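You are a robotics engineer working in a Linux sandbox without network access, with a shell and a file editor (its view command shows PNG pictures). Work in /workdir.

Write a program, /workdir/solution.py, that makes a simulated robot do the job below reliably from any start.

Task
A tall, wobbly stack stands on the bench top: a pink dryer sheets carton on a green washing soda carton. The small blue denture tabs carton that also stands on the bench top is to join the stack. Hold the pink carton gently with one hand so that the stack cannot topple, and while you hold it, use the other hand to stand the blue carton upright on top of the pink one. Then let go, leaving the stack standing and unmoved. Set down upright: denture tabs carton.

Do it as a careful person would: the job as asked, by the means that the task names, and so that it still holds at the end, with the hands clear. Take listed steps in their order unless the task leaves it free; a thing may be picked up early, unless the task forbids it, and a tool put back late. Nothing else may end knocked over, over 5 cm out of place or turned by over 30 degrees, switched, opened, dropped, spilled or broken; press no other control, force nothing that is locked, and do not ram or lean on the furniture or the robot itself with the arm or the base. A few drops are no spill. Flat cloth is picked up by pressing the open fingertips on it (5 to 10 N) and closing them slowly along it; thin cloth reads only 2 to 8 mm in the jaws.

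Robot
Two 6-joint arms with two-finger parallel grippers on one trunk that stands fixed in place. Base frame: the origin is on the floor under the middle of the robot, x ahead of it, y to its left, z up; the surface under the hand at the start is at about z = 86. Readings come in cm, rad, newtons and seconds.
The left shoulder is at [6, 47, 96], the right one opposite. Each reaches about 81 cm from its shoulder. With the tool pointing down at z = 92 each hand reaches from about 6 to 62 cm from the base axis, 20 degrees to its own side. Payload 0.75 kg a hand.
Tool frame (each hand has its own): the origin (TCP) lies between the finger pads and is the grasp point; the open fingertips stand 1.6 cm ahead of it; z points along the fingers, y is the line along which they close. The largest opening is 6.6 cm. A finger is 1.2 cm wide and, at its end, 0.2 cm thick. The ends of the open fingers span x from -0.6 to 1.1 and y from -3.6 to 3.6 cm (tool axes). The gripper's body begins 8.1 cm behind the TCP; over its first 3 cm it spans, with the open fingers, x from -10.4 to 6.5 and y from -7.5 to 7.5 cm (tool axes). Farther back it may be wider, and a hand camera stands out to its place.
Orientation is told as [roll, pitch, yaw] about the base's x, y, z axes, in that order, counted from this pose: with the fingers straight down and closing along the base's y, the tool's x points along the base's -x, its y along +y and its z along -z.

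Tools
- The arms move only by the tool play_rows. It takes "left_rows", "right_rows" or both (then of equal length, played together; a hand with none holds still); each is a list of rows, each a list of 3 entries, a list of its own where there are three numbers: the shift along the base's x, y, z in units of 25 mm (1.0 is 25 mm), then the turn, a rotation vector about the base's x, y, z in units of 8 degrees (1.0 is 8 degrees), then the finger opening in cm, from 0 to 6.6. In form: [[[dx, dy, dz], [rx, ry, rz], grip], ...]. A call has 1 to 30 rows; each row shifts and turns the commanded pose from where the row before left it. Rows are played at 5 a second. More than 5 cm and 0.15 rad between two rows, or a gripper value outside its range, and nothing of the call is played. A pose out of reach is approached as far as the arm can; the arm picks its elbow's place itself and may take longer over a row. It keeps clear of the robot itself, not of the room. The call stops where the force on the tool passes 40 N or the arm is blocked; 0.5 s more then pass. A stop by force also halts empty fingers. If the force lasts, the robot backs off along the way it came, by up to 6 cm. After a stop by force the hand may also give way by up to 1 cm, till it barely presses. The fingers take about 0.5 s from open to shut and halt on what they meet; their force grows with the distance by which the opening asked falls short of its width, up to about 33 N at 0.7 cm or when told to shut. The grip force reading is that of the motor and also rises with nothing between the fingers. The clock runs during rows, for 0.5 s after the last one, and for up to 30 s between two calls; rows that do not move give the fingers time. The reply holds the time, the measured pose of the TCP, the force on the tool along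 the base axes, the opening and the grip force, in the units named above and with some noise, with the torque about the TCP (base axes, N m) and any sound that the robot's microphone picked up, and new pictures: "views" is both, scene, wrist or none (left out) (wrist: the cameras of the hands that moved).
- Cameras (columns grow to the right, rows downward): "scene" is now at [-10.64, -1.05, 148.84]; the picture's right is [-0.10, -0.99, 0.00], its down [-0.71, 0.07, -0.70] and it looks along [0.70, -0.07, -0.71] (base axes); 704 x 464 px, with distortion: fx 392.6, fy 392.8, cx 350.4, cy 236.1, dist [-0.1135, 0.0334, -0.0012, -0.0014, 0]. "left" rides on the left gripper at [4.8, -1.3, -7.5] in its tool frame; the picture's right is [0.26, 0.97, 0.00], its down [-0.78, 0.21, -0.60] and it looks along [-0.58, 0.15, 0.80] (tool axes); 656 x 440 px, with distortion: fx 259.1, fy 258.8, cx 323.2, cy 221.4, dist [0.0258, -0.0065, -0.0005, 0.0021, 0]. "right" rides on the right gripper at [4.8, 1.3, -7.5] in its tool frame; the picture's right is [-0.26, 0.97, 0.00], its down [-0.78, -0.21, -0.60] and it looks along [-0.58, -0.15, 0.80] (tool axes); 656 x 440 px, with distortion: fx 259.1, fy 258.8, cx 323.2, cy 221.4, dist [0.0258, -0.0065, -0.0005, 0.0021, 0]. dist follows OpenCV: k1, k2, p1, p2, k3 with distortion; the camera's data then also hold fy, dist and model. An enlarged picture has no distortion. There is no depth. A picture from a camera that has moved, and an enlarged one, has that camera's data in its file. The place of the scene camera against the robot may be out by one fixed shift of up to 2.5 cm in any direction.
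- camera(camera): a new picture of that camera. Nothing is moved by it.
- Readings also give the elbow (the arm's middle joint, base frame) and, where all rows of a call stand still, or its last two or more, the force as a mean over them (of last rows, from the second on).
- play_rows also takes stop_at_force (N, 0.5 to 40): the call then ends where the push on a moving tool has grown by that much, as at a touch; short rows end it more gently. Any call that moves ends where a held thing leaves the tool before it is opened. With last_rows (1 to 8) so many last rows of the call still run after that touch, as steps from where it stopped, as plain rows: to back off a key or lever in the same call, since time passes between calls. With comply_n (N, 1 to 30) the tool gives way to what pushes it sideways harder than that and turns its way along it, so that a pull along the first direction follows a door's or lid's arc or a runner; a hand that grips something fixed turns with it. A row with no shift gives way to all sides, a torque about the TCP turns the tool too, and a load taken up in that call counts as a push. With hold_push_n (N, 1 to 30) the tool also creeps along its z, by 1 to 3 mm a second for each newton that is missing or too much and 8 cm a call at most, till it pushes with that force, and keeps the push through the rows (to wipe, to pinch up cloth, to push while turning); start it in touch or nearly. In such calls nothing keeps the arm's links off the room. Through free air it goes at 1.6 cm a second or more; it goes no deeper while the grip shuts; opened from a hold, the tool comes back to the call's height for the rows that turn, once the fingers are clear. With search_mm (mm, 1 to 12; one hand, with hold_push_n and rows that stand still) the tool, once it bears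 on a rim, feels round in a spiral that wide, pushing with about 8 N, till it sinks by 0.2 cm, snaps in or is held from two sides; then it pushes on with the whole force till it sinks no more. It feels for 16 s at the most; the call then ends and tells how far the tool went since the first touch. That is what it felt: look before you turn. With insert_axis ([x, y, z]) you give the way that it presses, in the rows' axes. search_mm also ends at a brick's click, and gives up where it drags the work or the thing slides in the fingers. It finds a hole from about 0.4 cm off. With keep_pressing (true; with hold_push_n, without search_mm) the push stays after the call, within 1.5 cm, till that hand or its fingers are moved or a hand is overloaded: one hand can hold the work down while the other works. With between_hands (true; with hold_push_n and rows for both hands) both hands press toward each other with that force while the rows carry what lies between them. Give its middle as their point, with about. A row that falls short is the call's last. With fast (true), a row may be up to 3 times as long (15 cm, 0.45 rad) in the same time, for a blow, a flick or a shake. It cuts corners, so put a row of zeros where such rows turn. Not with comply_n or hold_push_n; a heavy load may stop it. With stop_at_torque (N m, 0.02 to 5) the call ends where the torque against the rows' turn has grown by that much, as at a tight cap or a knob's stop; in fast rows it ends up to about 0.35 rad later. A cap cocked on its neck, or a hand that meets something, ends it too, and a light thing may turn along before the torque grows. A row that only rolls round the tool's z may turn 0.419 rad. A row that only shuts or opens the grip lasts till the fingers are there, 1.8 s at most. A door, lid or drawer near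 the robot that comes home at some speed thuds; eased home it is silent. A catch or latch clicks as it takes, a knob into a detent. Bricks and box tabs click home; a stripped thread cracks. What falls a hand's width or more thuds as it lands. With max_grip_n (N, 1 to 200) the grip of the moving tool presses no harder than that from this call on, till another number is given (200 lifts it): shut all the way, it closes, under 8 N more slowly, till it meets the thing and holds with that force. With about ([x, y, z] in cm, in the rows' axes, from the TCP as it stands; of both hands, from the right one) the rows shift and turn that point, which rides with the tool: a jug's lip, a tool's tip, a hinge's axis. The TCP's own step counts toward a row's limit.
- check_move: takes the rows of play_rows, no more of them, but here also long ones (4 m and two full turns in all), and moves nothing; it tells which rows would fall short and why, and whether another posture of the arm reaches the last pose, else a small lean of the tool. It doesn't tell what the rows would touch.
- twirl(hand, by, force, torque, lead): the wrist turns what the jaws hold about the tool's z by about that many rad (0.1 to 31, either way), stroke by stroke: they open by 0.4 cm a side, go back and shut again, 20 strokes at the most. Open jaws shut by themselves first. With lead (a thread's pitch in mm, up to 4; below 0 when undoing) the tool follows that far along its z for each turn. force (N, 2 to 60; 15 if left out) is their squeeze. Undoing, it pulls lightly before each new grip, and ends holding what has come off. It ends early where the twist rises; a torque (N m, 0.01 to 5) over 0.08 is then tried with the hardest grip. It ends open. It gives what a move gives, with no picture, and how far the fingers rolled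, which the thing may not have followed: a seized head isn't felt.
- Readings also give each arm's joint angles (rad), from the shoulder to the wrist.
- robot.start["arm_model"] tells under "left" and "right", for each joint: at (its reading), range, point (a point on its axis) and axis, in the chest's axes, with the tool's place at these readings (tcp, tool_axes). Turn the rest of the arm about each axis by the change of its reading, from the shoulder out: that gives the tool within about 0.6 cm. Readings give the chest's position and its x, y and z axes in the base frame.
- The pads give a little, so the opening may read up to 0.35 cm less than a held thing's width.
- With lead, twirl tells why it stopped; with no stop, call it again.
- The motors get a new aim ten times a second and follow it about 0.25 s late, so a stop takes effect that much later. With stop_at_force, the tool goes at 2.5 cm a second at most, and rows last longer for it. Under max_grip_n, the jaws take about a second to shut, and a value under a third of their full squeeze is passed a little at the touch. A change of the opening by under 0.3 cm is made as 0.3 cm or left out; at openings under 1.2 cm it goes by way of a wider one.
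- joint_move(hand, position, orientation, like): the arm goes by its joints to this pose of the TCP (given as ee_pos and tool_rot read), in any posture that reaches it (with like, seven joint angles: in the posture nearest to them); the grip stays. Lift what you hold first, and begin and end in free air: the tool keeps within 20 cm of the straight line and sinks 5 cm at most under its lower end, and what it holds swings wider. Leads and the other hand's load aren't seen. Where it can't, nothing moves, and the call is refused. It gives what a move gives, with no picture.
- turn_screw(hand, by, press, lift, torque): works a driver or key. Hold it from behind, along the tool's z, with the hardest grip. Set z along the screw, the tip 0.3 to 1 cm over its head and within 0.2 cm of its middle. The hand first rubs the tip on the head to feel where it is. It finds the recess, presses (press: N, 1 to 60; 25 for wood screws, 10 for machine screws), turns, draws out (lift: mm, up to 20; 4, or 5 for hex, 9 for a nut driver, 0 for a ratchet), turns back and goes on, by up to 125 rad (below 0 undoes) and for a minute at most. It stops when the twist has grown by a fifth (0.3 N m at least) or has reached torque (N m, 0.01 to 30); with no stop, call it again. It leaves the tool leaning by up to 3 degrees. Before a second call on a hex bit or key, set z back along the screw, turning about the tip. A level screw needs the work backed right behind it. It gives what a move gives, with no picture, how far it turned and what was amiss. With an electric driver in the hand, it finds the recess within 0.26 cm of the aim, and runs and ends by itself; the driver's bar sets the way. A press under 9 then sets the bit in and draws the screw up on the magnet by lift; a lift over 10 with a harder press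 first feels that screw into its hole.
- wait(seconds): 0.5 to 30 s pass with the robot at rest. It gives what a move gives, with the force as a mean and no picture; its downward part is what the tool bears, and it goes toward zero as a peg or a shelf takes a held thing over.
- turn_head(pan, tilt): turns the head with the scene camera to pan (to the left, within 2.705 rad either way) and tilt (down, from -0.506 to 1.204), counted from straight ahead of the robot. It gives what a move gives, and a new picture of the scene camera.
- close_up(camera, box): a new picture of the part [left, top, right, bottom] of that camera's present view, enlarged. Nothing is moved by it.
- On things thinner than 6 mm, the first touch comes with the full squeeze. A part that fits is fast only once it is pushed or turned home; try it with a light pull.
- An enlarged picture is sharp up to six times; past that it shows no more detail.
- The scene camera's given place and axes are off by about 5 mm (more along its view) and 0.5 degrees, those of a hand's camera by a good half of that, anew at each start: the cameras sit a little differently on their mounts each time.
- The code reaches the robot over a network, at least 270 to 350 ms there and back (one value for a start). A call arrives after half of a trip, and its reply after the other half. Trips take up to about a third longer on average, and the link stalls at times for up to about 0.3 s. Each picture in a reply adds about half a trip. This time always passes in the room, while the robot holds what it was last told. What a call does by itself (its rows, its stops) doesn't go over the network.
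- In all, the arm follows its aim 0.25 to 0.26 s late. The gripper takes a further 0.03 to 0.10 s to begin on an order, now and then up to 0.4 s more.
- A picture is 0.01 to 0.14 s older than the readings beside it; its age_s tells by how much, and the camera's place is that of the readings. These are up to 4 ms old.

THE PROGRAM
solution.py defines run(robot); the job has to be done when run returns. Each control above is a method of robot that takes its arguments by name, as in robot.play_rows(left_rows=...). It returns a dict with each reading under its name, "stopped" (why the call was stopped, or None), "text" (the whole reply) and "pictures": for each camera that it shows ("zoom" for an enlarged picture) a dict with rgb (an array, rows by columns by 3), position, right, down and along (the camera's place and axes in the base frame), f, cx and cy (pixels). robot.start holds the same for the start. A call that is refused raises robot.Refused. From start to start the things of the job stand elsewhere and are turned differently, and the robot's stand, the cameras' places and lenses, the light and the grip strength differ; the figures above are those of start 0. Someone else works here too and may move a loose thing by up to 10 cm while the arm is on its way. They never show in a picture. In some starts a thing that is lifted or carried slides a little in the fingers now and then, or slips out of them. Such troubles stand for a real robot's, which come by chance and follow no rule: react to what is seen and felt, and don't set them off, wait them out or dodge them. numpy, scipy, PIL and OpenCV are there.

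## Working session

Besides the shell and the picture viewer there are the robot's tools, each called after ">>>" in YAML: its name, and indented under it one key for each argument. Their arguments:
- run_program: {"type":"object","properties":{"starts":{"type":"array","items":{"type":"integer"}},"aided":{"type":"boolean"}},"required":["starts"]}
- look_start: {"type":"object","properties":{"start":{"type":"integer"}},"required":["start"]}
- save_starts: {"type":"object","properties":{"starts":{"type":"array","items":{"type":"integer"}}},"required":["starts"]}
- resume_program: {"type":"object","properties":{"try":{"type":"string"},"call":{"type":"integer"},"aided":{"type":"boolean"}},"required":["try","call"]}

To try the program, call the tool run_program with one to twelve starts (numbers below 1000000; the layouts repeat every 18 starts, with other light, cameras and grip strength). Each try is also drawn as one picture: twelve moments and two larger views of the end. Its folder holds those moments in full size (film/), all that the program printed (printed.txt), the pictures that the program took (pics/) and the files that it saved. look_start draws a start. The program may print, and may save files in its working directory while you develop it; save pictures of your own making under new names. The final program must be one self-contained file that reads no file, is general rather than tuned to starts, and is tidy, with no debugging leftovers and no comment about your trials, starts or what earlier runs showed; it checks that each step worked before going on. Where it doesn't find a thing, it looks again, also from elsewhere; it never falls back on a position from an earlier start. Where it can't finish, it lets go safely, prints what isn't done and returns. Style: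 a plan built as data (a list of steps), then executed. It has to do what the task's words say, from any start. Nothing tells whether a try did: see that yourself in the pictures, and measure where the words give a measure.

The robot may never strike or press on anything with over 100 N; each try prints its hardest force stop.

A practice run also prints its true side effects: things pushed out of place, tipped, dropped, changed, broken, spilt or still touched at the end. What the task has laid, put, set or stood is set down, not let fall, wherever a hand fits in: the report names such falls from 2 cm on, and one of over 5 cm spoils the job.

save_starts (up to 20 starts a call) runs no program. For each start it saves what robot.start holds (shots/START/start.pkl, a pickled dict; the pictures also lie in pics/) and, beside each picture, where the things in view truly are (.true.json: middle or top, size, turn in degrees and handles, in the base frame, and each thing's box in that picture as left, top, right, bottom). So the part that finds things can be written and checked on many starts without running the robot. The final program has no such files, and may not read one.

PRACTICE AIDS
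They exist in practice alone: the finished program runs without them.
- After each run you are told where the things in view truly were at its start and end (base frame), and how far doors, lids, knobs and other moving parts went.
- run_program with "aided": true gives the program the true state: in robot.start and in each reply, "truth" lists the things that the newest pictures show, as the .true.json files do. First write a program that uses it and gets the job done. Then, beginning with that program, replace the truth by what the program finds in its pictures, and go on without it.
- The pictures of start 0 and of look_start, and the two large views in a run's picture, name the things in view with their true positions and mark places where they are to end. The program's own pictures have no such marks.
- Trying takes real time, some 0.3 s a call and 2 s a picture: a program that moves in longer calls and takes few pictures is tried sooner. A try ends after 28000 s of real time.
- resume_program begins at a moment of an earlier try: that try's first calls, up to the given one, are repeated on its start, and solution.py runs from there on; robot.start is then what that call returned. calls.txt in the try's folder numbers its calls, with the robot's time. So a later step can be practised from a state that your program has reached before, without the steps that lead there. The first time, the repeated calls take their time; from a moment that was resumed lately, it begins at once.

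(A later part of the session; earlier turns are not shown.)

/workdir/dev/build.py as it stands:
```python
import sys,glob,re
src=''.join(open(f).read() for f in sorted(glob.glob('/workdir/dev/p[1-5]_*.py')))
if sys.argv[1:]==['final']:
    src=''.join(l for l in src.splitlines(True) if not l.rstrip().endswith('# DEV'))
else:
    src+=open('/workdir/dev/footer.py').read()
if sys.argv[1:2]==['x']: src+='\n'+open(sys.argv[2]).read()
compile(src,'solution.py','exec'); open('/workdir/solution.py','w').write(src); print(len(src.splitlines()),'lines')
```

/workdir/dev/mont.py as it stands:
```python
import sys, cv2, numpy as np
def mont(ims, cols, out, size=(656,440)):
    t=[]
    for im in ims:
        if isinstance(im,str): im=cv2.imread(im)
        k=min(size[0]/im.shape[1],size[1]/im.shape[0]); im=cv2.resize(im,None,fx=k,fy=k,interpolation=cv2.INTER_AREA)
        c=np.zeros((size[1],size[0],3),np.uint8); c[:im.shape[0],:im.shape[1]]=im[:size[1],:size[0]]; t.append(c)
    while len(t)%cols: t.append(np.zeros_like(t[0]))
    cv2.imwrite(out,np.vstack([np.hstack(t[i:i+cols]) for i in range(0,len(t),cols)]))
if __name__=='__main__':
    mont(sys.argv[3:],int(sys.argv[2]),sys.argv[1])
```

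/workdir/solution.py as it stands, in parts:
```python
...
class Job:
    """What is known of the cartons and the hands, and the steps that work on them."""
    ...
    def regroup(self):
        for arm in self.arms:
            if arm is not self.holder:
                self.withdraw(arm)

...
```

View /workdir/runs/025_start205/film.png

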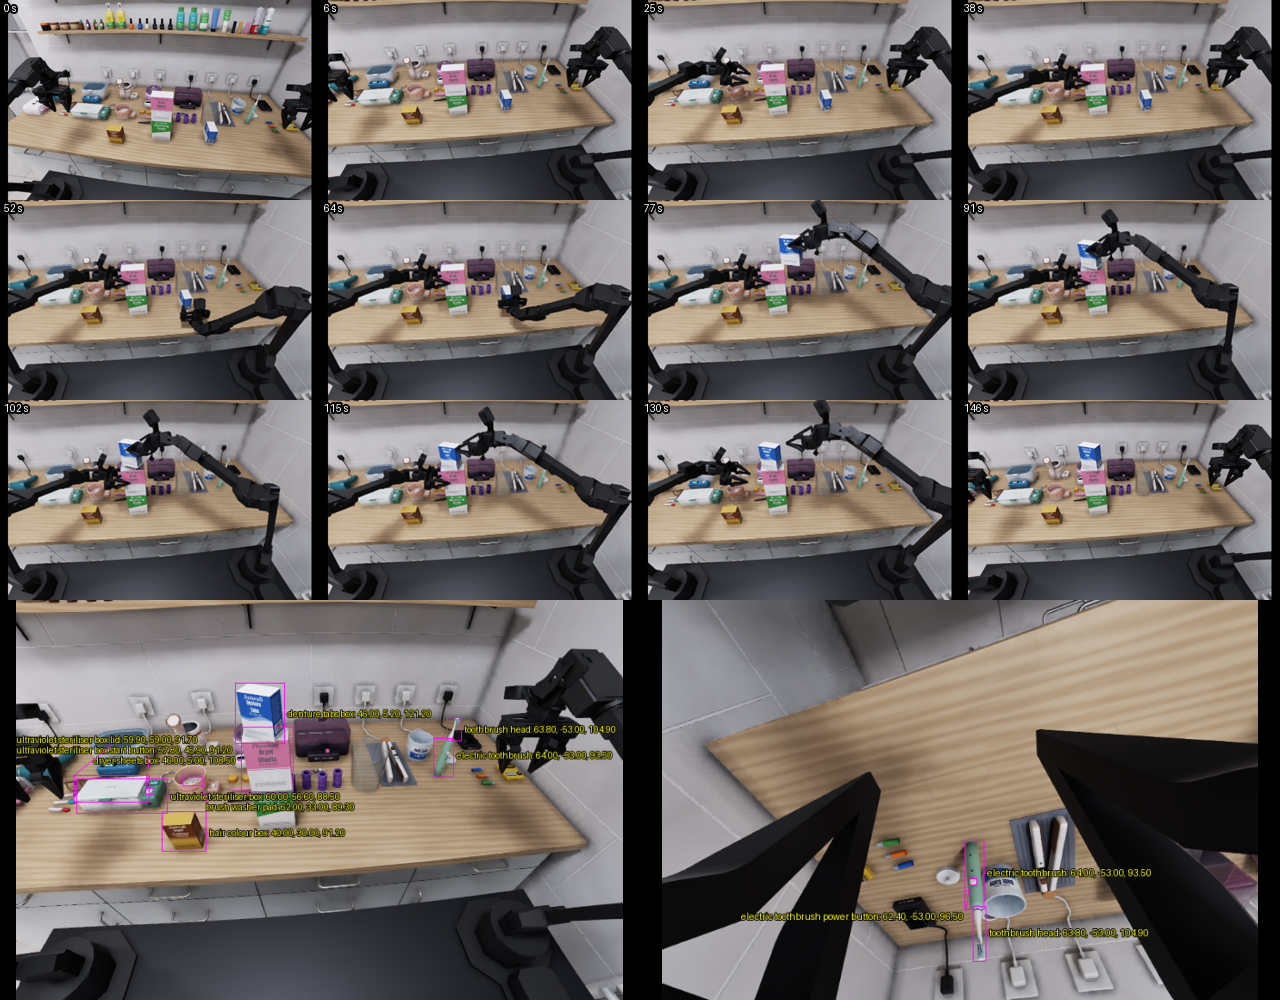

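>>> run_program:
  starts: [209,210,211,212,213,214,215,216,217]

```text
start 209: the program ran to its end; ended at 215 s after 82 calls; force stops 0; side effects: none; picture: runs/026_start209/film.png
truly, at the start (base frame, cm): dryer sheets box middle [41.0, 5.0, 108.5], turned -90.0 degrees; denture tabs box middle [33.0, -20.6, 91.2], turned -129.0 degrees; hair colour box middle [35.0, 30.0, 91.2], turned -90.0 degrees; toothbrush head middle [58.8, -53.0, 104.9], turned -90.0 degrees; ultraviolet steriliser box start button middle [52.8, 45.9, 91.2], slid to -0.0 (shut 0.0, open 0.3); electric toothbrush power button middle [57.4, -53.0, 96.5], slid to -0.0 (shut 0.0, open 0.3); ultraviolet steriliser box lid middle [54.9, 59.0, 91.7], turned to -0.0 degrees (shut 0.0, open 100.0); electric toothbrush middle [59.0, -53.0, 93.5], turned -90.0 degrees; ultraviolet steriliser box middle [55.0, 56.6, 88.5], turned -90.0 degrees; brush washer pad middle [57.0, 33.0, 89.3], turned to 0.0 degrees (shut 0.0, open 360.0); bench jug middle [57.5, -25.0, 93.2], turned 0.0 degrees; brush washer middle [57.0, 31.5, 89.8], turned -90.0 degrees; brush washer switch middle [55.8, 26.1, 89.3], slid to 0.0 (shut 0.0, open 1.8); rechargeable battery middle [51.9, -70.0, 86.7], turned -94.0 degrees
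truly, at the end (base frame, cm): dryer sheets box middle [41.0, 5.1, 108.5], turned -90.0 degrees; denture tabs box middle [40.6, 5.0, 121.2], turned -99.0 degrees; hair colour box middle [35.0, 30.0, 91.2], turned -90.0 degrees; toothbrush head middle [58.8, -53.0, 104.9], turned -90.0 degrees; ultraviolet steriliser box start button middle [52.8, 45.9, 91.2], slid to -0.0 (shut 0.0, open 0.3); electric toothbrush power button middle [57.4, -53.0, 96.5], slid to -0.0 (shut 0.0, open 0.3); ultraviolet steriliser box lid middle [54.9, 59.0, 91.7], turned to -0.0 degrees (shut 0.0, open 100.0); electric toothbrush middle [59.0, -53.0, 93.5], turned -90.0 degrees; ultraviolet steriliser box middle [55.0, 56.6, 88.5], turned -90.0 degrees; brush washer pad middle [57.0, 33.0, 89.3], turned to 0.0 degrees (shut 0.0, open 360.0); brush washer middle [57.0, 31.5, 89.8], turned -90.0 degrees; bench jug middle [57.5, -25.0, 93.2], turned 0.0 degrees; brush washer switch middle [55.8, 26.1, 89.3], slid to 0.0 (shut 0.0, open 1.8); rechargeable battery middle [51.9, -70.0, 86.7], turned -94.0 degrees
truly, parts that move: ultraviolet steriliser box start button slides from 0 (shut) to 3 (open) mm: -0 at the start, -0 to -0 on the way, -0 at the end; electric toothbrush power button slides from 0 (shut) to 3 (open) mm: -0 at the start, -0 to -0 on the way, -0 at the end; ultraviolet steriliser box lid turns from 0 (shut) to 100 (open) degrees: -0 at the start, -0 to -0 on the way, -0 at the end; brush washer pad turns from 0 (shut) to 360 (open) degrees: 0 at the start, 0 to 0 on the way, 0 at the end; brush washer switch slides from 0 (shut) to 18 (open) mm: 0 at the start, 0 to 0 on the way, 0 at the end; bench third top drawer slides from 0 (shut) to 400 (open) mm: 0 at the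 start, 0 to 0 on the way, 0 at the end; straightener arm turns from 0 (shut) to 9 (open) degrees: 9 at the start, 9 to 9 on the way, 9 at the end; roller heater switch slides from 0 (shut) to 18 (open) mm: 0 at the start, 0 to 0 on the way, 0 at the end
Done: the blue carton stands on the stack, and both hands are clear.

start 210: the program ran to its end; ended at 273 s after 101 calls; force stops 0; side effects: none; picture: runs/026_start210/film.png
truly, at the start (base frame, cm): dryer sheets box middle [41.0, 5.0, 108.5], turned -90.0 degrees; denture tabs box middle [41.6, -21.8, 91.2], turned 96.0 degrees; hair colour box middle [35.0, 30.0, 91.2], turned -90.0 degrees; toothbrush head middle [58.8, -53.0, 104.9], turned -90.0 degrees; ultraviolet steriliser box start button middle [52.8, 45.9, 91.2], slid to -0.0 (shut 0.0, open 0.3); electric toothbrush power button middle [57.4, -53.0, 96.5], slid to -0.0 (shut 0.0, open 0.3); ultraviolet steriliser box lid middle [54.9, 59.0, 91.7], turned to -0.0 degrees (shut 0.0, open 100.0); electric toothbrush middle [59.0, -53.0, 93.5], turned -90.0 degrees; ultraviolet steriliser box middle [55.0, 56.6, 88.5], turned -90.0 degrees; brush washer pad middle [57.0, 33.0, 89.3], turned to 0.0 degrees (shut 0.0, open 360.0); brush washer middle [57.0, 31.5, 89.8], turned -90.0 degrees; bench jug middle [57.5, -25.0, 93.2], turned 0.0 degrees; brush washer switch middle [55.8, 26.1, 89.3], slid to 0.0 (shut 0.0, open 1.8); rechargeable battery middle [51.9, -70.0, 86.7], turned -94.0 degrees
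truly, at the end (base frame, cm): dryer sheets box middle [41.0, 5.1, 108.5], turned -90.0 degrees; denture tabs box middle [40.9, 5.3, 121.2], turned -93.0 degrees; hair colour box middle [35.0, 30.0, 91.2], turned -90.0 degrees; toothbrush head middle [58.8, -53.0, 104.9], turned -90.0 degrees; ultraviolet steriliser box start button middle [52.8, 45.9, 91.2], slid to -0.0 (shut 0.0, open 0.3); electric toothbrush power button middle [57.4, -53.0, 96.5], slid to -0.0 (shut 0.0, open 0.3); ultraviolet steriliser box lid middle [54.9, 59.0, 91.7], turned to -0.0 degrees (shut 0.0, open 100.0); electric toothbrush middle [59.0, -53.0, 93.5], turned -90.0 degrees; ultraviolet steriliser box middle [55.0, 56.6, 88.5], turned -90.0 degrees; brush washer pad middle [57.0, 33.0, 89.3], turned to 0.0 degrees (shut 0.0, open 360.0); brush washer middle [57.0, 31.5, 89.8], turned -90.0 degrees; bench jug middle [57.5, -25.0, 93.2], turned 0.0 degrees; brush washer switch middle [55.8, 26.1, 89.3], slid to 0.0 (shut 0.0, open 1.8); rechargeable battery middle [51.9, -70.0, 86.7], turned -94.0 degrees
truly, parts that move: ultraviolet steriliser box start button slides from 0 (shut) to 3 (open) mm: -0 at the start, -0 to -0 on the way, -0 at the end; electric toothbrush power button slides from 0 (shut) to 3 (open) mm: -0 at the start, -0 to -0 on the way, -0 at the end; ultraviolet steriliser box lid turns from 0 (shut) to 100 (open) degrees: -0 at the start, -0 to -0 on the way, -0 at the end; brush washer pad turns from 0 (shut) to 360 (open) degrees: 0 at the start, 0 to 0 on the way, 0 at the end; brush washer switch slides from 0 (shut) to 18 (open) mm: 0 at the start, 0 to 0 on the way, 0 at the end; bench third top drawer slides from 0 (shut) to 400 (open) mm: 0 at the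 start, 0 to 0 on the way, 0 at the end; straightener arm turns from 0 (shut) to 9 (open) degrees: 9 at the start, 9 to 9 on the way, 9 at the end; wax warmer dial turns from 0 (shut) to 180 (open) degrees: 0 at the start, 0 to 0 on the way, 0 at the end
Could not bring the blue carton to the stack: the right arm was stopped: stopped in row 6 (right hand): the held thing left the tool; the commanded pose is now the measured one.
Done: the blue carton stands on the stack, and both hands are clear.

start 211: the program ran to its end; ended at 194 s after 72 calls; force stops 0; side effects: none; picture: runs/026_start211/film.png
truly, at the start (base frame, cm): dryer sheets box middle [41.0, 0.0, 108.5], turned -90.0 degrees; denture tabs box middle [43.5, -23.8, 91.2], turned 81.0 degrees; toothbrush head middle [58.8, -58.0, 104.9], turned -90.0 degrees; hair colour box middle [35.0, 25.0, 91.2], turned -90.0 degrees; ultraviolet steriliser box start button middle [52.8, 40.9, 91.2], slid to -0.0 (shut 0.0, open 0.3); electric toothbrush power button middle [57.4, -58.0, 96.5], slid to -0.0 (shut 0.0, open 0.3); ultraviolet steriliser box lid middle [54.9, 54.0, 91.7], turned to -0.0 degrees (shut 0.0, open 100.0); ultraviolet steriliser box middle [55.0, 51.6, 88.5], turned -90.0 degrees; electric toothbrush middle [59.0, -58.0, 93.5], turned -90.0 degrees; bench jug middle [57.5, -30.0, 93.2], turned 0.0 degrees; brush washer pad middle [57.0, 28.0, 89.3], turned to 0.0 degrees (shut 0.0, open 360.0); brush washer middle [57.0, 26.5, 89.8], turned -90.0 degrees
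truly, at the end (base frame, cm): dryer sheets box middle [40.9, 0.1, 108.5], turned -90.0 degrees; denture tabs box middle [40.5, -0.1, 121.2], turned 90.0 degrees; toothbrush head middle [58.8, -58.0, 104.9], turned -90.0 degrees; hair colour box middle [35.0, 25.0, 91.2], turned -90.0 degrees; ultraviolet steriliser box start button middle [52.8, 40.9, 91.2], slid to -0.0 (shut 0.0, open 0.3); electric toothbrush power button middle [57.4, -58.0, 96.5], slid to -0.0 (shut 0.0, open 0.3); ultraviolet steriliser box lid middle [54.9, 54.0, 91.7], turned to -0.0 degrees (shut 0.0, open 100.0); ultraviolet steriliser box middle [55.0, 51.6, 88.5], turned -90.0 degrees; electric toothbrush middle [59.0, -58.0, 93.5], turned -90.0 degrees; bench jug middle [57.5, -30.0, 93.2], turned 0.0 degrees; brush washer pad middle [57.0, 28.0, 89.3], turned to 0.0 degrees (shut 0.0, open 360.0); brush washer middle [57.0, 26.5, 89.8], turned -90.0 degrees
truly, parts that move: ultraviolet steriliser box start button slides from 0 (shut) to 3 (open) mm: -0 at the start, -0 to -0 on the way, -0 at the end; electric toothbrush power button slides from 0 (shut) to 3 (open) mm: -0 at the start, -0 to -0 on the way, -0 at the end; ultraviolet steriliser box lid turns from 0 (shut) to 100 (open) degrees: -0 at the start, -0 to -0 on the way, -0 at the end; brush washer pad turns from 0 (shut) to 360 (open) degrees: 0 at the start, 0 to 0 on the way, 0 at the end; brush washer switch slides from 0 (shut) to 18 (open) mm: 0 at the start, 0 to 0 on the way, 0 at the end; straightener arm turns from 0 (shut) to 9 (open) degrees: 9 at the start, 9 to 9 on the way, 9 at the end; bench third top drawer slides from 0 (shut) to 400 (open) mm: 0 at the start, 0 to 0 on the way, 0 at the end; roller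 heater switch slides from 0 (shut) to 18 (open) mm: 0 at the start, 0 to 0 on the way, 0 at the end
Done: the blue carton stands on the stack, and both hands are clear.

start 212: the program ran to its end; ended at 210 s after 80 calls; force stops 0; side effects: none; picture: runs/026_start212/film.png
truly, at the start (base frame, cm): dryer sheets box middle [41.0, 5.0, 108.5], turned -90.0 degrees; denture tabs box middle [38.1, -7.4, 91.2], turned 104.0 degrees; hair colour box middle [35.0, 30.0, 91.2], turned -90.0 degrees; toothbrush head middle [58.8, -53.0, 104.9], turned -90.0 degrees; ultraviolet steriliser box start button middle [52.8, 45.9, 91.2], slid to -0.0 (shut 0.0, open 0.3); electric toothbrush power button middle [57.4, -53.0, 96.5], slid to -0.0 (shut 0.0, open 0.3); ultraviolet steriliser box lid middle [54.9, 59.0, 91.7], turned to -0.0 degrees (shut 0.0, open 100.0); electric toothbrush middle [59.0, -53.0, 93.5], turned -90.0 degrees; ultraviolet steriliser box middle [55.0, 56.6, 88.5], turned -90.0 degrees; brush washer pad middle [57.0, 33.0, 89.3], turned to 0.0 degrees (shut 0.0, open 360.0); brush washer middle [57.0, 31.5, 89.8], turned -90.0 degrees; bench jug middle [57.5, -25.0, 93.2], turned 0.0 degrees; brush washer switch middle [55.8, 26.1, 89.3], slid to 0.0 (shut 0.0, open 1.8); rechargeable battery middle [51.9, -70.0, 86.7], turned -94.0 degrees
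truly, at the end (base frame, cm): dryer sheets box middle [41.0, 5.1, 108.5], turned -90.0 degrees; denture tabs box middle [41.1, 5.0, 121.2], turned 90.0 degrees; hair colour box middle [35.0, 30.0, 91.2], turned -90.0 degrees; toothbrush head middle [58.8, -53.0, 104.9], turned -90.0 degrees; ultraviolet steriliser box start button middle [52.8, 45.9, 91.2], slid to -0.0 (shut 0.0, open 0.3); electric toothbrush power button middle [57.4, -53.0, 96.5], slid to -0.0 (shut 0.0, open 0.3); ultraviolet steriliser box lid middle [54.9, 59.0, 91.7], turned to -0.0 degrees (shut 0.0, open 100.0); electric toothbrush middle [59.0, -53.0, 93.5], turned -90.0 degrees; ultraviolet steriliser box middle [55.0, 56.6, 88.5], turned -90.0 degrees; brush washer pad middle [57.0, 33.0, 89.3], turned to 0.0 degrees (shut 0.0, open 360.0); brush washer middle [57.0, 31.5, 89.8], turned -90.0 degrees; bench jug middle [57.5, -25.0, 93.2], turned 0.0 degrees; brush washer switch middle [55.8, 26.1, 89.3], slid to 0.0 (shut 0.0, open 1.8); rechargeable battery middle [51.9, -70.0, 86.7], turned -94.0 degrees
truly, parts that move: ultraviolet steriliser box start button slides from 0 (shut) to 3 (open) mm: -0 at the start, -0 to -0 on the way, -0 at the end; electric toothbrush power button slides from 0 (shut) to 3 (open) mm: -0 at the start, -0 to -0 on the way, -0 at the end; ultraviolet steriliser box lid turns from 0 (shut) to 100 (open) degrees: -0 at the start, -0 to -0 on the way, -0 at the end; brush washer pad turns from 0 (shut) to 360 (open) degrees: 0 at the start, 0 to 0 on the way, 0 at the end; brush washer switch slides from 0 (shut) to 18 (open) mm: 0 at the start, 0 to 0 on the way, 0 at the end; bench third top drawer slides from 0 (shut) to 400 (open) mm: 0 at the start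, 0 to 0 on the way, 0 at the end; roller heater switch slides from 0 (shut) to 18 (open) mm: 0 at the start, 0 to 0 on the way, 0 at the end; straightener arm turns from 0 (shut) to 9 (open) degrees: 9 at the start, 9 to 9 on the way, 9 at the end
Done: the blue carton stands on the stack, and both hands are clear.

start 213: the program ran to its end; ended at 260 s after 93 calls; force stops 0; side effects: none; picture: runs/026_start213/film.png
truly, at the start (base frame, cm): dryer sheets box middle [46.0, 0.0, 108.5], turned -90.0 degrees; denture tabs box middle [38.9, -24.2, 91.2], turned 127.0 degrees; hair colour box middle [40.0, 25.0, 91.2], turned -90.0 degrees; toothbrush head middle [63.8, -58.0, 104.9], turned -90.0 degrees; ultraviolet steriliser box start button middle [57.8, 40.9, 91.2], slid to -0.0 (shut 0.0, open 0.3); ultraviolet steriliser box lid middle [59.9, 54.0, 91.7], turned to -0.0 degrees (shut 0.0, open 100.0); electric toothbrush power button middle [62.4, -58.0, 96.5], slid to -0.0 (shut 0.0, open 0.3); ultraviolet steriliser box middle [60.0, 51.6, 88.5], turned -90.0 degrees; electric toothbrush middle [64.0, -58.0, 93.5], turned -90.0 degrees; bench jug middle [62.5, -30.0, 93.2], turned 0.0 degrees
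truly, at the end (base frame, cm): dryer sheets box middle [45.9, 0.0, 108.5], turned -90.0 degrees; denture tabs box middle [45.6, -0.1, 121.2], turned -93.0 degrees; hair colour box middle [40.0, 25.0, 91.2], turned -90.0 degrees; toothbrush head middle [63.8, -58.0, 104.9], turned -90.0 degrees; ultraviolet steriliser box start button middle [57.8, 40.9, 91.2], slid to -0.0 (shut 0.0, open 0.3); ultraviolet steriliser box lid middle [59.9, 54.0, 91.7], turned to -0.0 degrees (shut 0.0, open 100.0); electric toothbrush power button middle [62.4, -58.0, 96.5], slid to -0.0 (shut 0.0, open 0.3); ultraviolet steriliser box middle [60.0, 51.6, 88.5], turned -90.0 degrees; electric toothbrush middle [64.0, -58.0, 93.5], turned -90.0 degrees; bench jug middle [62.5, -30.0, 93.2], turned 0.0 degrees
truly, parts that move: ultraviolet steriliser box start button slides from 0 (shut) to 3 (open) mm: -0 at the start, -0 to -0 on the way, -0 at the end; ultraviolet steriliser box lid turns from 0 (shut) to 100 (open) degrees: -0 at the start, -0 to -0 on the way, -0 at the end; electric toothbrush power button slides from 0 (shut) to 3 (open) mm: -0 at the start, -0 to -0 on the way, -0 at the end; brush washer switch slides from 0 (shut) to 18 (open) mm: 0 at the start, 0 to 0 on the way, 0 at the end; brush washer pad turns from 0 (shut) to 360 (open) degrees: 0 at the start, 0 to 0 on the way, 0 at the end; wax warmer dial turns from 0 (shut) to 180 (open) degrees: 0 at the start, 0 to 0 on the way, 0 at the end; bench third top drawer slides from 0 (shut) to 400 (open) mm: 0 at the start, 0 to 0 on the way, 0 at the end; roller heater switch slides from 0 (shut) to 18 (open) mm: 0 at the start, 0 to 0 on the way, 0 at the end
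Could not pick up the blue carton: the blue carton has slid in the fingers.
Could not bring the blue carton to the stack: the right arm was stopped: stopped in row 8 (right hand): the held thing left the tool; the commanded pose is now the measured one.
Done: the blue carton stands on the stack, and both hands are clear.

start 214: the program ran to its end; ended at 157 s after 62 calls; force stops 0; side effects: none; picture: runs/026_start214/film.png
truly, at the start (base frame, cm): dryer sheets box middle [41.0, 5.0, 108.5], turned -90.0 degrees; denture tabs box middle [35.8, -7.3, 91.2], turned 74.0 degrees; hair colour box middle [35.0, 30.0, 91.2], turned -90.0 degrees; toothbrush head middle [58.8, -53.0, 104.9], turned -90.0 degrees; ultraviolet steriliser box start button middle [52.8, 45.9, 91.2], slid to -0.0 (shut 0.0, open 0.3); electric toothbrush power button middle [57.4, -53.0, 96.5], slid to -0.0 (shut 0.0, open 0.3); ultraviolet steriliser box lid middle [54.9, 59.0, 91.7], turned to -0.0 degrees (shut 0.0, open 100.0); electric toothbrush middle [59.0, -53.0, 93.5], turned -90.0 degrees; ultraviolet steriliser box middle [55.0, 56.6, 88.5], turned -90.0 degrees; brush washer pad middle [57.0, 33.0, 89.3], turned to 0.0 degrees (shut 0.0, open 360.0); brush washer middle [57.0, 31.5, 89.8], turned -90.0 degrees; bench jug middle [57.5, -25.0, 93.2], turned 0.0 degrees; brush washer switch middle [55.8, 26.1, 89.3], slid to 0.0 (shut 0.0, open 1.8); rechargeable battery middle [51.9, -70.0, 86.7], turned -94.0 degrees
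truly, at the end (base frame, cm): dryer sheets box middle [41.0, 5.1, 108.5], turned -90.0 degrees; denture tabs box middle [40.9, 5.1, 121.2], turned 91.0 degrees; hair colour box middle [35.0, 30.0, 91.2], turned -90.0 degrees; toothbrush head middle [58.8, -53.0, 104.9], turned -90.0 degrees; ultraviolet steriliser box start button middle [52.8, 45.9, 91.2], slid to -0.0 (shut 0.0, open 0.3); electric toothbrush power button middle [57.4, -53.0, 96.5], slid to -0.0 (shut 0.0, open 0.3); ultraviolet steriliser box lid middle [54.9, 59.0, 91.7], turned to -0.0 degrees (shut 0.0, open 100.0); electric toothbrush middle [59.0, -53.0, 93.5], turned -90.0 degrees; ultraviolet steriliser box middle [55.0, 56.6, 88.5], turned -90.0 degrees; brush washer pad middle [57.0, 33.0, 89.3], turned to 0.0 degrees (shut 0.0, open 360.0); brush washer middle [57.0, 31.5, 89.8], turned -90.0 degrees; bench jug middle [57.5, -25.0, 93.2], turned 0.0 degrees; brush washer switch middle [55.8, 26.1, 89.3], slid to 0.0 (shut 0.0, open 1.8); rechargeable battery middle [51.9, -70.0, 86.7], turned -94.0 degrees
truly, parts that move: ultraviolet steriliser box start button slides from 0 (shut) to 3 (open) mm: -0 at the start, -0 to -0 on the way, -0 at the end; electric toothbrush power button slides from 0 (shut) to 3 (open) mm: -0 at the start, -0 to -0 on the way, -0 at the end; ultraviolet steriliser box lid turns from 0 (shut) to 100 (open) degrees: -0 at the start, -0 to -0 on the way, -0 at the end; brush washer pad turns from 0 (shut) to 360 (open) degrees: 0 at the start, 0 to 0 on the way, 0 at the end; brush washer switch slides from 0 (shut) to 18 (open) mm: 0 at the start, 0 to 0 on the way, 0 at the end; bench third top drawer slides from 0 (shut) to 400 (open) mm: 0 at the start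, 0 to 0 on the way, 0 at the end; wax warmer dial turns from 0 (shut) to 180 (open) degrees: 0 at the start, 0 to 0 on the way, 0 at the end; wax warmer lid turns from 0 (shut) to 105 (open) degrees: -0 at the start, -0 to -0 on the way, -0 at the end
Done: the blue carton stands on the stack, and both hands are clear.

start 215: the program ran to its end; ended at 1297 s after 381 calls; force stops 5, the hardest at 40 N; side effects: toiletry tipped; toiletry is still touched; picture: runs/026_start215/film.png
truly, at the start (base frame, cm): dryer sheets box middle [41.0, 5.0, 108.5], turned -90.0 degrees; denture tabs box middle [31.9, -2.2, 91.2], turned -54.0 degrees; hair colour box middle [35.0, 30.0, 91.2], turned -90.0 degrees; toothbrush head middle [58.8, -53.0, 104.9], turned -90.0 degrees; ultraviolet steriliser box start button middle [52.8, 45.9, 91.2], slid to -0.0 (shut 0.0, open 0.3); electric toothbrush power button middle [57.4, -53.0, 96.5], slid to -0.0 (shut 0.0, open 0.3); ultraviolet steriliser box lid middle [54.9, 59.0, 91.7], turned to -0.0 degrees (shut 0.0, open 100.0); electric toothbrush middle [59.0, -53.0, 93.5], turned -90.0 degrees; ultraviolet steriliser box middle [55.0, 56.6, 88.5], turned -90.0 degrees; brush washer pad middle [57.0, 33.0, 89.3], turned to 0.0 degrees (shut 0.0, open 360.0); brush washer middle [57.0, 31.5, 89.8], turned -90.0 degrees; bench jug middle [57.5, -25.0, 93.2], turned 0.0 degrees; brush washer switch middle [55.8, 26.1, 89.3], slid to 0.0 (shut 0.0, open 1.8); rechargeable battery middle [51.9, -70.0, 86.7], turned -94.0 degrees
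truly, at the end (base frame, cm): dryer sheets box middle [40.9, 5.0, 108.5], turned -90.0 degrees; denture tabs box middle [17.4, 3.2, 85.6], turned -90.0 degrees; hair colour box middle [35.0, 30.0, 91.2], turned -90.0 degrees; toothbrush head middle [58.8, -53.0, 104.9], turned -90.0 degrees; ultraviolet steriliser box start button middle [52.8, 45.9, 91.2], slid to -0.0 (shut 0.0, open 0.3); electric toothbrush power button middle [57.4, -53.0, 96.5], slid to -0.0 (shut 0.0, open 0.3); ultraviolet steriliser box lid middle [54.9, 59.0, 91.7], turned to -0.0 degrees (shut 0.0, open 100.0); electric toothbrush middle [59.0, -53.0, 93.5], turned -90.0 degrees; ultraviolet steriliser box middle [55.0, 56.6, 88.5], turned -90.0 degrees; brush washer pad middle [57.0, 33.0, 89.3], turned to 0.0 degrees (shut 0.0, open 360.0); bench jug middle [57.5, -25.0, 93.2], turned 0.0 degrees; brush washer middle [57.0, 31.5, 89.8], turned -90.0 degrees; brush washer switch middle [55.8, 26.1, 89.3], slid to 0.0 (shut 0.0, open 1.8); rechargeable battery middle [51.9, -70.0, 86.7], turned -94.0 degrees
truly, parts that move: ultraviolet steriliser box start button slides from 0 (shut) to 3 (open) mm: -0 at the start, -0 to -0 on the way, -0 at the end; electric toothbrush power button slides from 0 (shut) to 3 (open) mm: -0 at the start, -0 to -0 on the way, -0 at the end; ultraviolet steriliser box lid turns from 0 (shut) to 100 (open) degrees: -0 at the start, -0 to -0 on the way, -0 at the end; brush washer pad turns from 0 (shut) to 360 (open) degrees: 0 at the start, 0 to 0 on the way, 0 at the end; brush washer switch slides from 0 (shut) to 18 (open) mm: 0 at the start, 0 to 0 on the way, 0 at the end; bench third top drawer slides from 0 (shut) to 400 (open) mm: 0 at the start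, 0 to 0 on the way, 0 at the end; wax warmer dial turns from 0 (shut) to 180 (open) degrees: 0 at the start, 0 to 0 on the way, 0 at the end; roller heater switch slides from 0 (shut) to 18 (open) mm: 0 at the start, 0 to 0 on the way, 0 at the end
Could not bring the blue carton to the stack: the left arm was stopped: stopped in row 15 (left hand): the held thing left the tool; the commanded pose is now the measured one.
Could not bring the blue carton to the stack: the left arm was stopped: stopped in row 17 (left hand): the held thing left the tool; the commanded pose is now the measured one.
Could not raise the blue carton if it lies flat: the right arm was stopped: stopped in row 20 (right hand): the force on the tool passed its limit at 40 N (the readings are from after the stop); the commanded pose is now the measured one.
Could not raise the blue carton if it lies flat: the right arm was stopped: stopped in row 20 (right hand): the force on the tool passed its limit at 40 N (the readings are from after the stop); the commanded pose is now the measured one.
Could not raise the blue carton if it lies flat: the right arm was stopped: stopped in row 18 (right hand): the force on the tool passed its limit at 40 N (the readings are from after the stop); the commanded pose is now the measured one.
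Could not raise the blue carton if it lies flat: the right arm was stopped: stopped in row 18 (right hand): the force on the tool passed its limit at 40 N (the readings are from after the stop); the commanded pose is now the measured one.
Could not raise the blue carton if it lies flat: the right arm was stopped: stopped in row 17 (right hand): the force on the tool passed its limit at 40 N (the readings are from after the stop); the commanded pose is now the measured one.
Could not raise the blue carton if it lies flat: the blue carton still lies flat.
Not done: find the blue carton, raise the blue carton if it lies flat, get a clear way to grip the blue carton, hold the pink carton, pick up the blue carton, bring the blue carton to the stack, line the blue carton up over the pink one, stand the blue carton on the pink one, let go of the blue carton, check that the blue carton stands, let go of the pink carton, draw both hands clear, check that the stack stands unmoved.

start 216: the program ran to its end; ended at 163 s after 61 calls; force stops 0; side effects: none; picture: runs/026_start216/film.png
truly, at the start (base frame, cm): dryer sheets box middle [41.0, 0.0, 108.5], turned -90.0 degrees; denture tabs box middle [37.6, -32.0, 91.2], turned 178.0 degrees; toothbrush head middle [58.8, -58.0, 104.9], turned -90.0 degrees; hair colour box middle [35.0, 25.0, 91.2], turned -90.0 degrees; ultraviolet steriliser box start button middle [52.8, 40.9, 91.2], slid to -0.0 (shut 0.0, open 0.3); ultraviolet steriliser box lid middle [54.9, 54.0, 91.7], turned to -0.0 degrees (shut 0.0, open 100.0); electric toothbrush power button middle [57.4, -58.0, 96.5], slid to -0.0 (shut 0.0, open 0.3); ultraviolet steriliser box middle [55.0, 51.6, 88.5], turned -90.0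 degrees; electric toothbrush middle [59.0, -58.0, 93.5], turned -90.0 degrees; bench jug middle [57.5, -30.0, 93.2], turned 0.0 degrees; brush washer pad middle [57.0, 28.0, 89.3], turned to 0.0 degrees (shut 0.0, open 360.0); brush washer middle [57.0, 26.5, 89.8], turned -90.0 degrees
truly, at the end (base frame, cm): dryer sheets box middle [40.9, 0.1, 108.5], turned -90.0 degrees; denture tabs box middle [41.3, 0.0, 121.2], turned -91.0 degrees; toothbrush head middle [58.8, -58.0, 104.9], turned -90.0 degrees; hair colour box middle [35.0, 25.0, 91.2], turned -90.0 degrees; ultraviolet steriliser box start button middle [52.8, 40.9, 91.2], slid to -0.0 (shut 0.0, open 0.3); ultraviolet steriliser box lid middle [54.9, 54.0, 91.7], turned to -0.0 degrees (shut 0.0, open 100.0); electric toothbrush power button middle [57.4, -58.0, 96.5], slid to -0.0 (shut 0.0, open 0.3); ultraviolet steriliser box middle [55.0, 51.6, 88.5], turned -90.0 degrees; electric toothbrush middle [59.0, -58.0, 93.5], turned -90.0 degrees; bench jug middle [57.5, -30.0, 93.2], turned 0.0 degrees; brush washer pad middle [57.0, 28.0, 89.3], turned to 0.0 degrees (shut 0.0, open 360.0); brush washer middle [57.0, 26.5, 89.8], turned -90.0 degrees
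truly, parts that move: ultraviolet steriliser box start button slides from 0 (shut) to 3 (open) mm: -0 at the start, -0 to -0 on the way, -0 at the end; ultraviolet steriliser box lid turns from 0 (shut) to 100 (open) degrees: -0 at the start, -0 to -0 on the way, -0 at the end; electric toothbrush power button slides from 0 (shut) to 3 (open) mm: -0 at the start, -0 to -0 on the way, -0 at the end; brush washer pad turns from 0 (shut) to 360 (open) degrees: 0 at the start, 0 to 0 on the way, 0 at the end; brush washer switch slides from 0 (shut) to 18 (open) mm: 0 at the start, 0 to 0 on the way, 0 at the end; wax warmer dial turns from 0 (shut) to 180 (open) degrees: 0 at the start, 0 to 0 on the way, 0 at the end; bench third top drawer slides from 0 (shut) to 400 (open) mm: 0 at the start, 0 to 0 on the way, 0 at the end; straightener arm turns from 0 (shut) to 9 (open) degrees: 9 at the start, 9 to 9 on the way, 9 at the end
Done: the blue carton stands on the stack, and both hands are clear.

start 217: the program ran to its end; ended at 132 s after 52 calls; force stops 0; side effects: none; picture: runs/026_start217/film.png
truly, at the start (base frame, cm): dryer sheets box middle [46.0, 5.0, 108.5], turned -90.0 degrees; denture tabs box middle [52.6, -9.9, 91.2], turned -171.0 degrees; hair colour box middle [40.0, 30.0, 91.2], turned -90.0 degrees; toothbrush head middle [63.8, -53.0, 104.9], turned -90.0 degrees; ultraviolet steriliser box start button middle [57.8, 45.9, 91.2], slid to -0.0 (shut 0.0, open 0.3); electric toothbrush power button middle [62.4, -53.0, 96.5], slid to -0.0 (shut 0.0, open 0.3); ultraviolet steriliser box lid middle [59.9, 59.0, 91.7], turned to -0.0 degrees (shut 0.0, open 100.0); electric toothbrush middle [64.0, -53.0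, 93.5], turned -90.0 degrees; ultraviolet steriliser box middle [60.0, 56.6, 88.5], turned -90.0 degrees; brush washer pad middle [62.0, 33.0, 89.3], turned to 0.0 degrees (shut 0.0, open 360.0); brush washer middle [62.0, 31.5, 89.8], turned -90.0 degrees; bench jug middle [62.5, -25.0, 93.2], turned 0.0 degrees
truly, at the end (base frame, cm): dryer sheets box middle [45.9, 5.1, 108.5], turned -90.0 degrees; denture tabs box middle [45.5, 5.1, 121.2], turned -110.0 degrees; hair colour box middle [40.0, 30.0, 91.2], turned -90.0 degrees; toothbrush head middle [63.8, -53.0, 104.9], turned -90.0 degrees; ultraviolet steriliser box start button middle [57.8, 45.9, 91.2], slid to -0.0 (shut 0.0, open 0.3); electric toothbrush power button middle [62.4, -53.0, 96.5], slid to -0.0 (shut 0.0, open 0.3); ultraviolet steriliser box lid middle [59.9, 59.0, 91.7], turned to -0.0 degrees (shut 0.0, open 100.0); ultraviolet steriliser box middle [60.0, 56.6, 88.5], turned -90.0 degrees; electric toothbrush middle [64.0, -53.0, 93.5], turned -90.0 degrees; bench light switch middle [14.0, -88.6, 115.0], turned to 14.0 degrees (shut 0.0, open 14.0); brush washer pad middle [62.0, 33.0, 89.3], turned to 0.0 degrees (shut 0.0, open 360.0)
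truly, parts that move: ultraviolet steriliser box start button slides from 0 (shut) to 3 (open) mm: -0 at the start, -0 to -0 on the way, -0 at the end; electric toothbrush power button slides from 0 (shut) to 3 (open) mm: -0 at the start, -0 to -0 on the way, -0 at the end; ultraviolet steriliser box lid turns from 0 (shut) to 100 (open) degrees: -0 at the start, -0 to -0 on the way, -0 at the end; brush washer pad turns from 0 (shut) to 360 (open) degrees: 0 at the start, 0 to 0 on the way, 0 at the end; brush washer switch slides from 0 (shut) to 18 (open) mm: 0 at the start, 0 to 0 on the way, 0 at the end; bench third top drawer slides from 0 (shut) to 400 (open) mm: 0 at the start, 0 to 0 on the way, 0 at the end; roller heater switch slides from 0 (shut) to 18 (open) mm: 0 at the start, 0 to 0 on the way, 0 at the end; roller heater lid turns from 0 (shut) to 100 (open) degrees: -0 at the start, -0 to -0 on the way, -0 at the end
Done: the blue carton stands on the stack, and both hands are clear.
```

View /workdir/runs/026_start215/film.png

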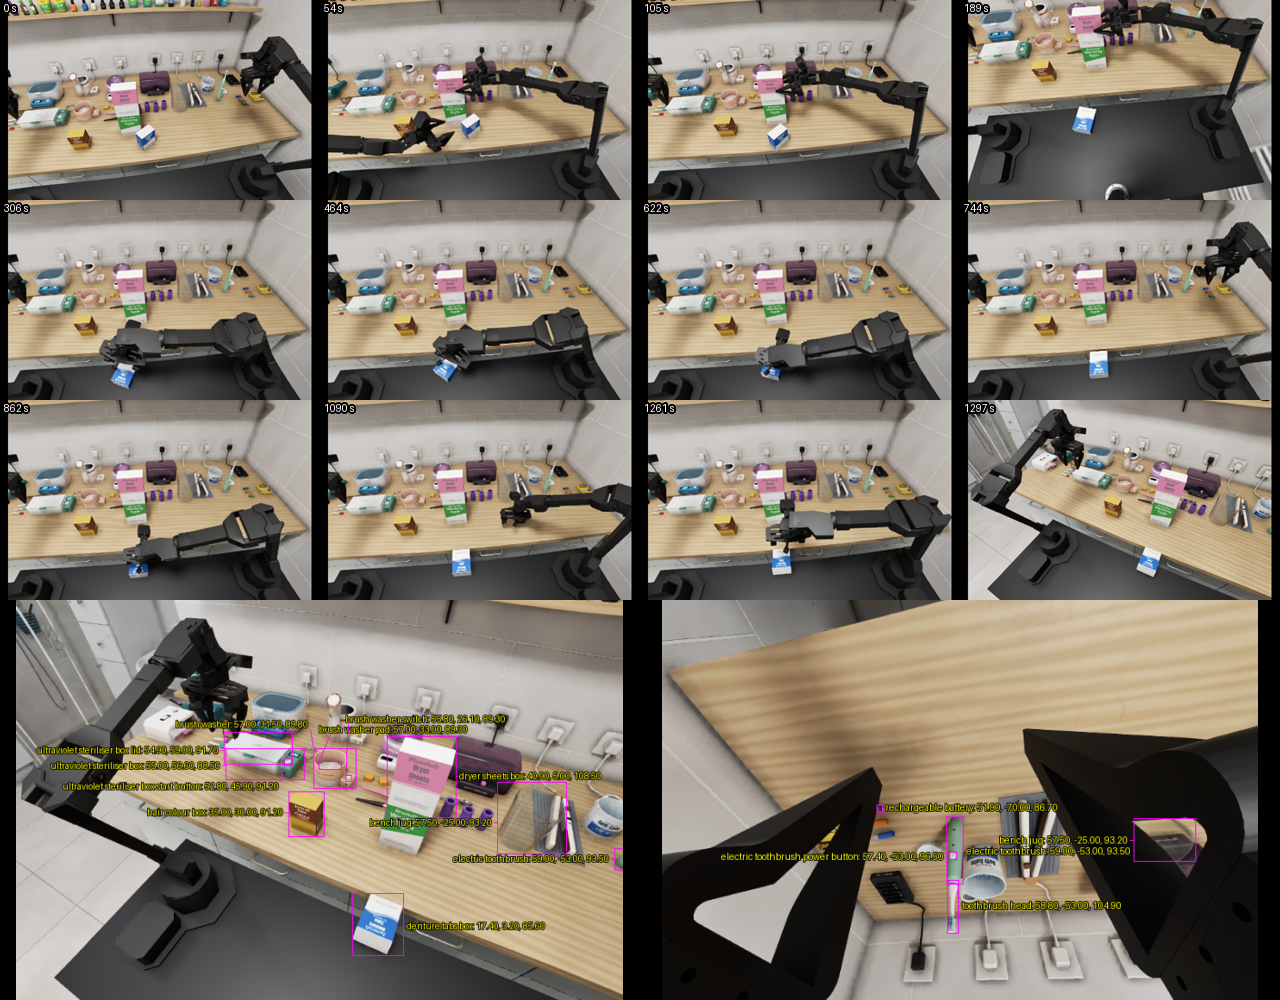

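```bash
cd /workdir; ls runs/026_start215 runs/026_start215/film; ls runs/026_start215/pics | wc -l; head -c 1500 runs/026_start215/calls.txt
```

```text
runs/026_start215:
calls.txt
film
film.png
pics
printed.txt
solution.py

runs/026_start215/film:
00_0s.png
01_54s.png
02_105s.png
03_189s.png
04_306s.png
05_464s.png
06_622s.png
07_744s.png
08_862s.png
09_1090s.png
10_1261s.png
11_1297s.png
304
1 1.3 s turn_head
2 4.2 s close_up
3 5.3 s close_up
4 7.2 s turn_head
5 10.2 s close_up
6 11.4 s close_up
7 19.0 s play_rows
8 20.2 s play_rows
9 20.6 s close_up
10 23.9 s play_rows
11 26.9 s play_rows
12 30.2 s play_rows
13 32.7 s play_rows
14 35.8 s play_rows
15 38.6 s play_rows
16 42.5 s play_rows
17 42.9 s close_up
18 48.5 s play_rows
19 50.1 s joint_move
20 54.0 s play_rows
21 54.4 s close_up
22 57.6 s play_rows
23 60.2 s play_rows
24 63.4 s play_rows
25 66.3 s play_rows
26 69.0 s play_rows
27 73.6 s play_rows
28 76.3 s play_rows
29 81.3 s play_rows
30 83.0 s play_rows
31 85.8 s play_rows
32 88.8 s play_rows
33 91.9 s play_rows
34 96.4 s play_rows
35 98.0 s joint_move
36 103.9 s play_rows
37 105.3 s turn_head
38 108.3 s close_up
39 109.5 s close_up
40 117.0 s play_rows
41 119.7 s play_rows
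42 120.0 s close_up
43 123.4 s play_rows
44 126.1 s play_rows
45 129.2 s play_rows
46 132.3 s play_rows
47 135.2 s play_rows
48 139.7 s play_rows
49 142.3 s play_rows
50 148.4 s play_rows
51 149.8 s play_rows
52 152.7 s play_rows
53 155.7 s play_rows
54 158.5 s play_rows
55 165.5 s play_rows
56 168.5 s play_rows
57 169.8 s turn_head
58 172.3 s turn_head
59 174.7 s turn_head
60 176.6 s turn_head
61 182.8 s play_rows
62 188.5 s play_rows
63 194.6 s close_up
64 197.8 s play_rows
65 200.6 s play_rows
66 203.0 s play_rows
67 205.5 s play_rows
68 208.2 s play_rows
69 210.7 s play_rows
70 217.0 s play_rows
71 224.4 s play_rows
72 226.5 s play_rows
73 228.8 s play_rows
74 231.7 s play_rows
75 
```

```bash
cd /workdir/dev; cat dbg.py; cat t14.py; cat x4.py; cat t36.py
```

```text
import sys,pickle,glob,json,time
src=''.join(open(f).read() for f in sorted(glob.glob('/workdir/dev/p[1-5]_*.py')))
exec(compile(src,'sol','exec'))
from mont import mont
def say(*a,**k): pass
np.set_printoptions(precision=2,suppress=True,linewidth=200)
def draw(view,carton,box,im=None):
    im=(view.rgb[:,:,::-1]*255).astype(np.uint8).copy() if im is None else im
    f=Finder(view,carton); pts,inked,edge,out,shown,found=f._edges(box,2)
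    u=view.pixels(carry(box,pts)); g=np.abs(((u-edge)*out).sum(1))<1.2
    for a,s,fo,ok in zip(u,shown,found,g):
        cv2.circle(im,tuple(int(round(x)) for x in a),1,(0,255,0) if fo and ok else (0,0,255) if s else (255,0,255),-1)
    return im
def tpose(t): return standing(np.array(t['centre'])+[0,0,0.05*(t['size'][2]==10.5 and t['centre'][2]==91.2)],t['yaw']*DEG)
def hand(r,side): return pose(r[side+'_ee_pos'],Rotation.from_euler('xyz',r[side+'_tool_rot']).as_matrix()@TOOL_DOWN)
def mount_of(st,side): return calibrate_mount(st['pictures'][side],inverse(hand(st,side))@View.stated_camera(st['pictures'][side]))
class Fake:
    def __init__(s,n): s.start=pickle.load(open(f'/workdir/shots/{n}/start.pkl','rb'))
def layout(s):
    T={t['name']:t for t in json.load(open(f'/workdir/shots/{s}/pics/000_scene.true.json'))['things']}
    return tpose(T['dryer sheets box']),tpose(T['denture tabs box'])
def load(run): return pickle.load(open(f'/workdir/runs/{run}/log.pkl','rb'))
CART={c.name:c for c in (PINK,GREEN,BLUE)}
TN={'pink carton':'dryer sheets box','blue carton':'denture tabs box','green carton':'washing soda box'}
def view_of(L,n):
    v=View(L['calls'][n['pic'][0]][2]['pictures'][n['pic'][1]],n['camera'])
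    v.free=np.unpackbits(n['free'])[:v.free.size].reshape(v.free.shape).astype(np.float32); return v
def truth_at(L,call,what):
    for k in range(call,-1,-1):
        for t in L['calls'][k][2].get('truth') or []:
            if t['name']==TN[what]: return t
from dbg import *
R=Fake(0); arms=[Arm(R,'right'),Arm(R,'left')]
def desc(g,P):
    h=g.box@g.grasp
    r=P.route(g.arm,g.arm.posture,g.arm.solve(perch(h),g.bend),blue=g.box); line=np.vstack([between(x,y,12) for x,y in zip([g.arm.posture]+r,r)])
    c,rad=P.balls(g.arm,line); near=np.linalg.norm(c[...,:2]-g.box[:2,3],axis=2)<18
    return f"{g.arm.side} az {yaw_of(g.box)/DEG:.0f} dip {np.arcsin(-h[2,2])/DEG:.0f} c {(g.grasp[:3,3]+g.grasp[:3,2])[::2]} bend {g.bend} room {P.room(g):.1f} low {(c[...,2]-rad)[near].min()-86:.1f} elbow {g.arm.solve(lookout(h),g.bend)[2]:.1f}"
for s in range(18):
    pink,blue=layout(s); P=Planner(arms,pink); t=time.time(); o=''
    for a in sorted(arms,key=lambda arm: apart(arm.chain.links(arm.home)[2][0], blue)):
        g=P.side_grip(a,blue)
        if g:
            sp=P.spot_on_stack(a,inverse(g.grasp),g.bend); o='SIDE '+desc(g,P)+f' place az {yaw_of(sp)/DEG:.0f}'
            h=g.box@g.grasp; l=a.solve(backed(h,0,4),g.bend); r=P.route(a,l,a.solve(backed(sp@g.grasp,10,4),g.bend),inverse(g.grasp))
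            line=np.vstack([between(x,y,12) for x,y in zip([l]+r,r)]); o+=f' tilt {np.arccos((a.chain.links(line)[2]@inverse(g.grasp))[:,2,2].min())/DEG:.0f} q5min {np.abs(line[:,4]).min():.2f} gap {P.clearance(a,line[12:],inverse(g.grasp)).min():.1f}'
            break
        x=P.shift(a,blue)
        if x:
            g,sp=x; h=g.box@g.grasp; l=a.solve(backed(h,0,4),g.bend); r=P.route(a,l,a.solve(backed(sp@g.grasp,0,4),g.bend),inverse(g.grasp))
            line=np.vstack([between(x,y,12) for x,y in zip([l]+r,r)]); z=(a.chain.links(line)[2]@inverse(g.grasp))[:,2,3]-91.25
            o='SHIFT '+desc(g,P)+f' to {sp[:2,3]} {yaw_of(sp)/DEG:.0f} z {z.min():.1f}..{z.max():.1f}'; break
    print(s,blue[:2,3],o,f't{time.time()-t:.1f}')
_dropped = []
def _bring(job):
    if _dropped:
        return Job.bring_blue(job)
    _dropped.append(1)
    rng = np.random.default_rng(int(job.robot.start["pictures"]["scene"]["rgb"].sum()))
    arm = job.grip.arm
    job._choose_spot(arm)
    hover = backed(job.spot @ inverse(arm.load), 10, LIFT)
    route = job.planner.route(arm, arm.posture, arm.solve(hover, job.grip.bend), arm.load)
    line = np.vstack([between(a, b, 12) for a, b in zip([arm.posture] + route, route)])
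    zs = arm.chain.links(line)[2][:, 2, 3]
    k = int(np.argmax(zs > rng.uniform(100, 122)))
    arm.swing(list(line[:k + 1]), 2.0)
    try:
        arm.glide(nudged(arm.hand, vector=arm.hand[:3, 2] * rng.choice([-1, 1]) * rng.uniform(10, 22) * DEG + arm.hand[:3, 1] * rng.uniform(-8, 8) * DEG))
    except Trouble: pass
    arm.grip(OPEN, 10)
    raise Trouble(f"dropped from {arm.hand[:3, 3].round()}")
PLAN = [s._replace(action=_bring) if s.action is Job.bring_blue else s for s in PLAN]
from dbg import *
from collections import Counter
from multiprocessing import Pool
R=Fake(0); arms=[Arm(R,'right'),Arm(R,'left')]
def px(p): return int(250-p[1]*10),int(640-p[0]*10-40)
def first(P,name,blue):
    for a,P.leeway in sorted(itertools.product(arms,(0,0.7)),key=lambda o:(o[1],apart(o[0].chain.links(o[0].home)[2][0],blue))):
        r=getattr(P,name)(a,blue)
        if r is not None: return r
def one(k):
    rng=np.random.default_rng(k); pink,_=layout(k%18); kind=sys.argv[1]
    st=BLUE.stances(BENCH_Z,TUMBLES)[{'flat':3,'narrow':1,'down':5}[kind]+(k%2)*(kind!='down')]
    blue=standing(pink[:3,3]*(1,1,0)+(rng.uniform(-15,8),rng.uniform(-38,-4),0),rng.uniform(0,7))@st
    pts=carry(blue,BLUE.rims[0]); loc=np.abs(carry(inverse(pink),pts))[:,:2]-PINK.half[:2]
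    if np.linalg.norm(np.maximum(loc,0),axis=1).min()<1 or pts[:,0].max()>pink[0,3]+11: return None
    P=Planner(arms,pink); b=blue; t=time.time(); o='ok'
    if kind=='flat':
        r=first(P,'roll_or_drag',b)
        if r is None: o='noroll'
        else: o='okroll' if abs(r.hands[0][2,2]-r.hands[-1][2,2])>0.01 else 'okdrag'
    if o=='ok':
        for n in range(3):
            m=first(P,'next_move',b)
            if m is None: o='noshift'; break
            if m[1] is None: o=f'ok{n}'; break
            b=m[1]
    return o,pink,blue,time.time()-t
with Pool(4) as p: res=[r for r in p.map(one,range(200)) if r]
im=np.full((420,720,3),255,np.uint8)
for o,pink,blue,t in res:
    col={'okdrag':(0,160,255),'noroll':(0,0,255),'noshift':(255,0,0)}.get(o,(0,160,0)); sh=np.array([41,5,0])-pink[:3,3]*(1,1,0)
    ax=np.array([0,0,1.5]) if sys.argv[1]!='down' else np.array([1.5,0,0])
    cv2.line(im,px(carry(blue,ax)+sh),px(carry(blue,-ax)+sh),col,1 if o[:2]=='ok' else 3)
cv2.rectangle(im,px((41-2.75,5-5.25)),px((43.75,10.25)),(0,0,0))
print(Counter(r[0] for r in res),max(r[3] for r in res)); cv2.imwrite(f'../v/{sys.argv[1]}.png',im)
```

```bash
cd /workdir/dev; cat > x7.py <<'E'
SETBACKS = 1
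Job.give_up = lambda self: self.regroup()
E
python3 build.py x x7.py
```

```text
1468 lines
```

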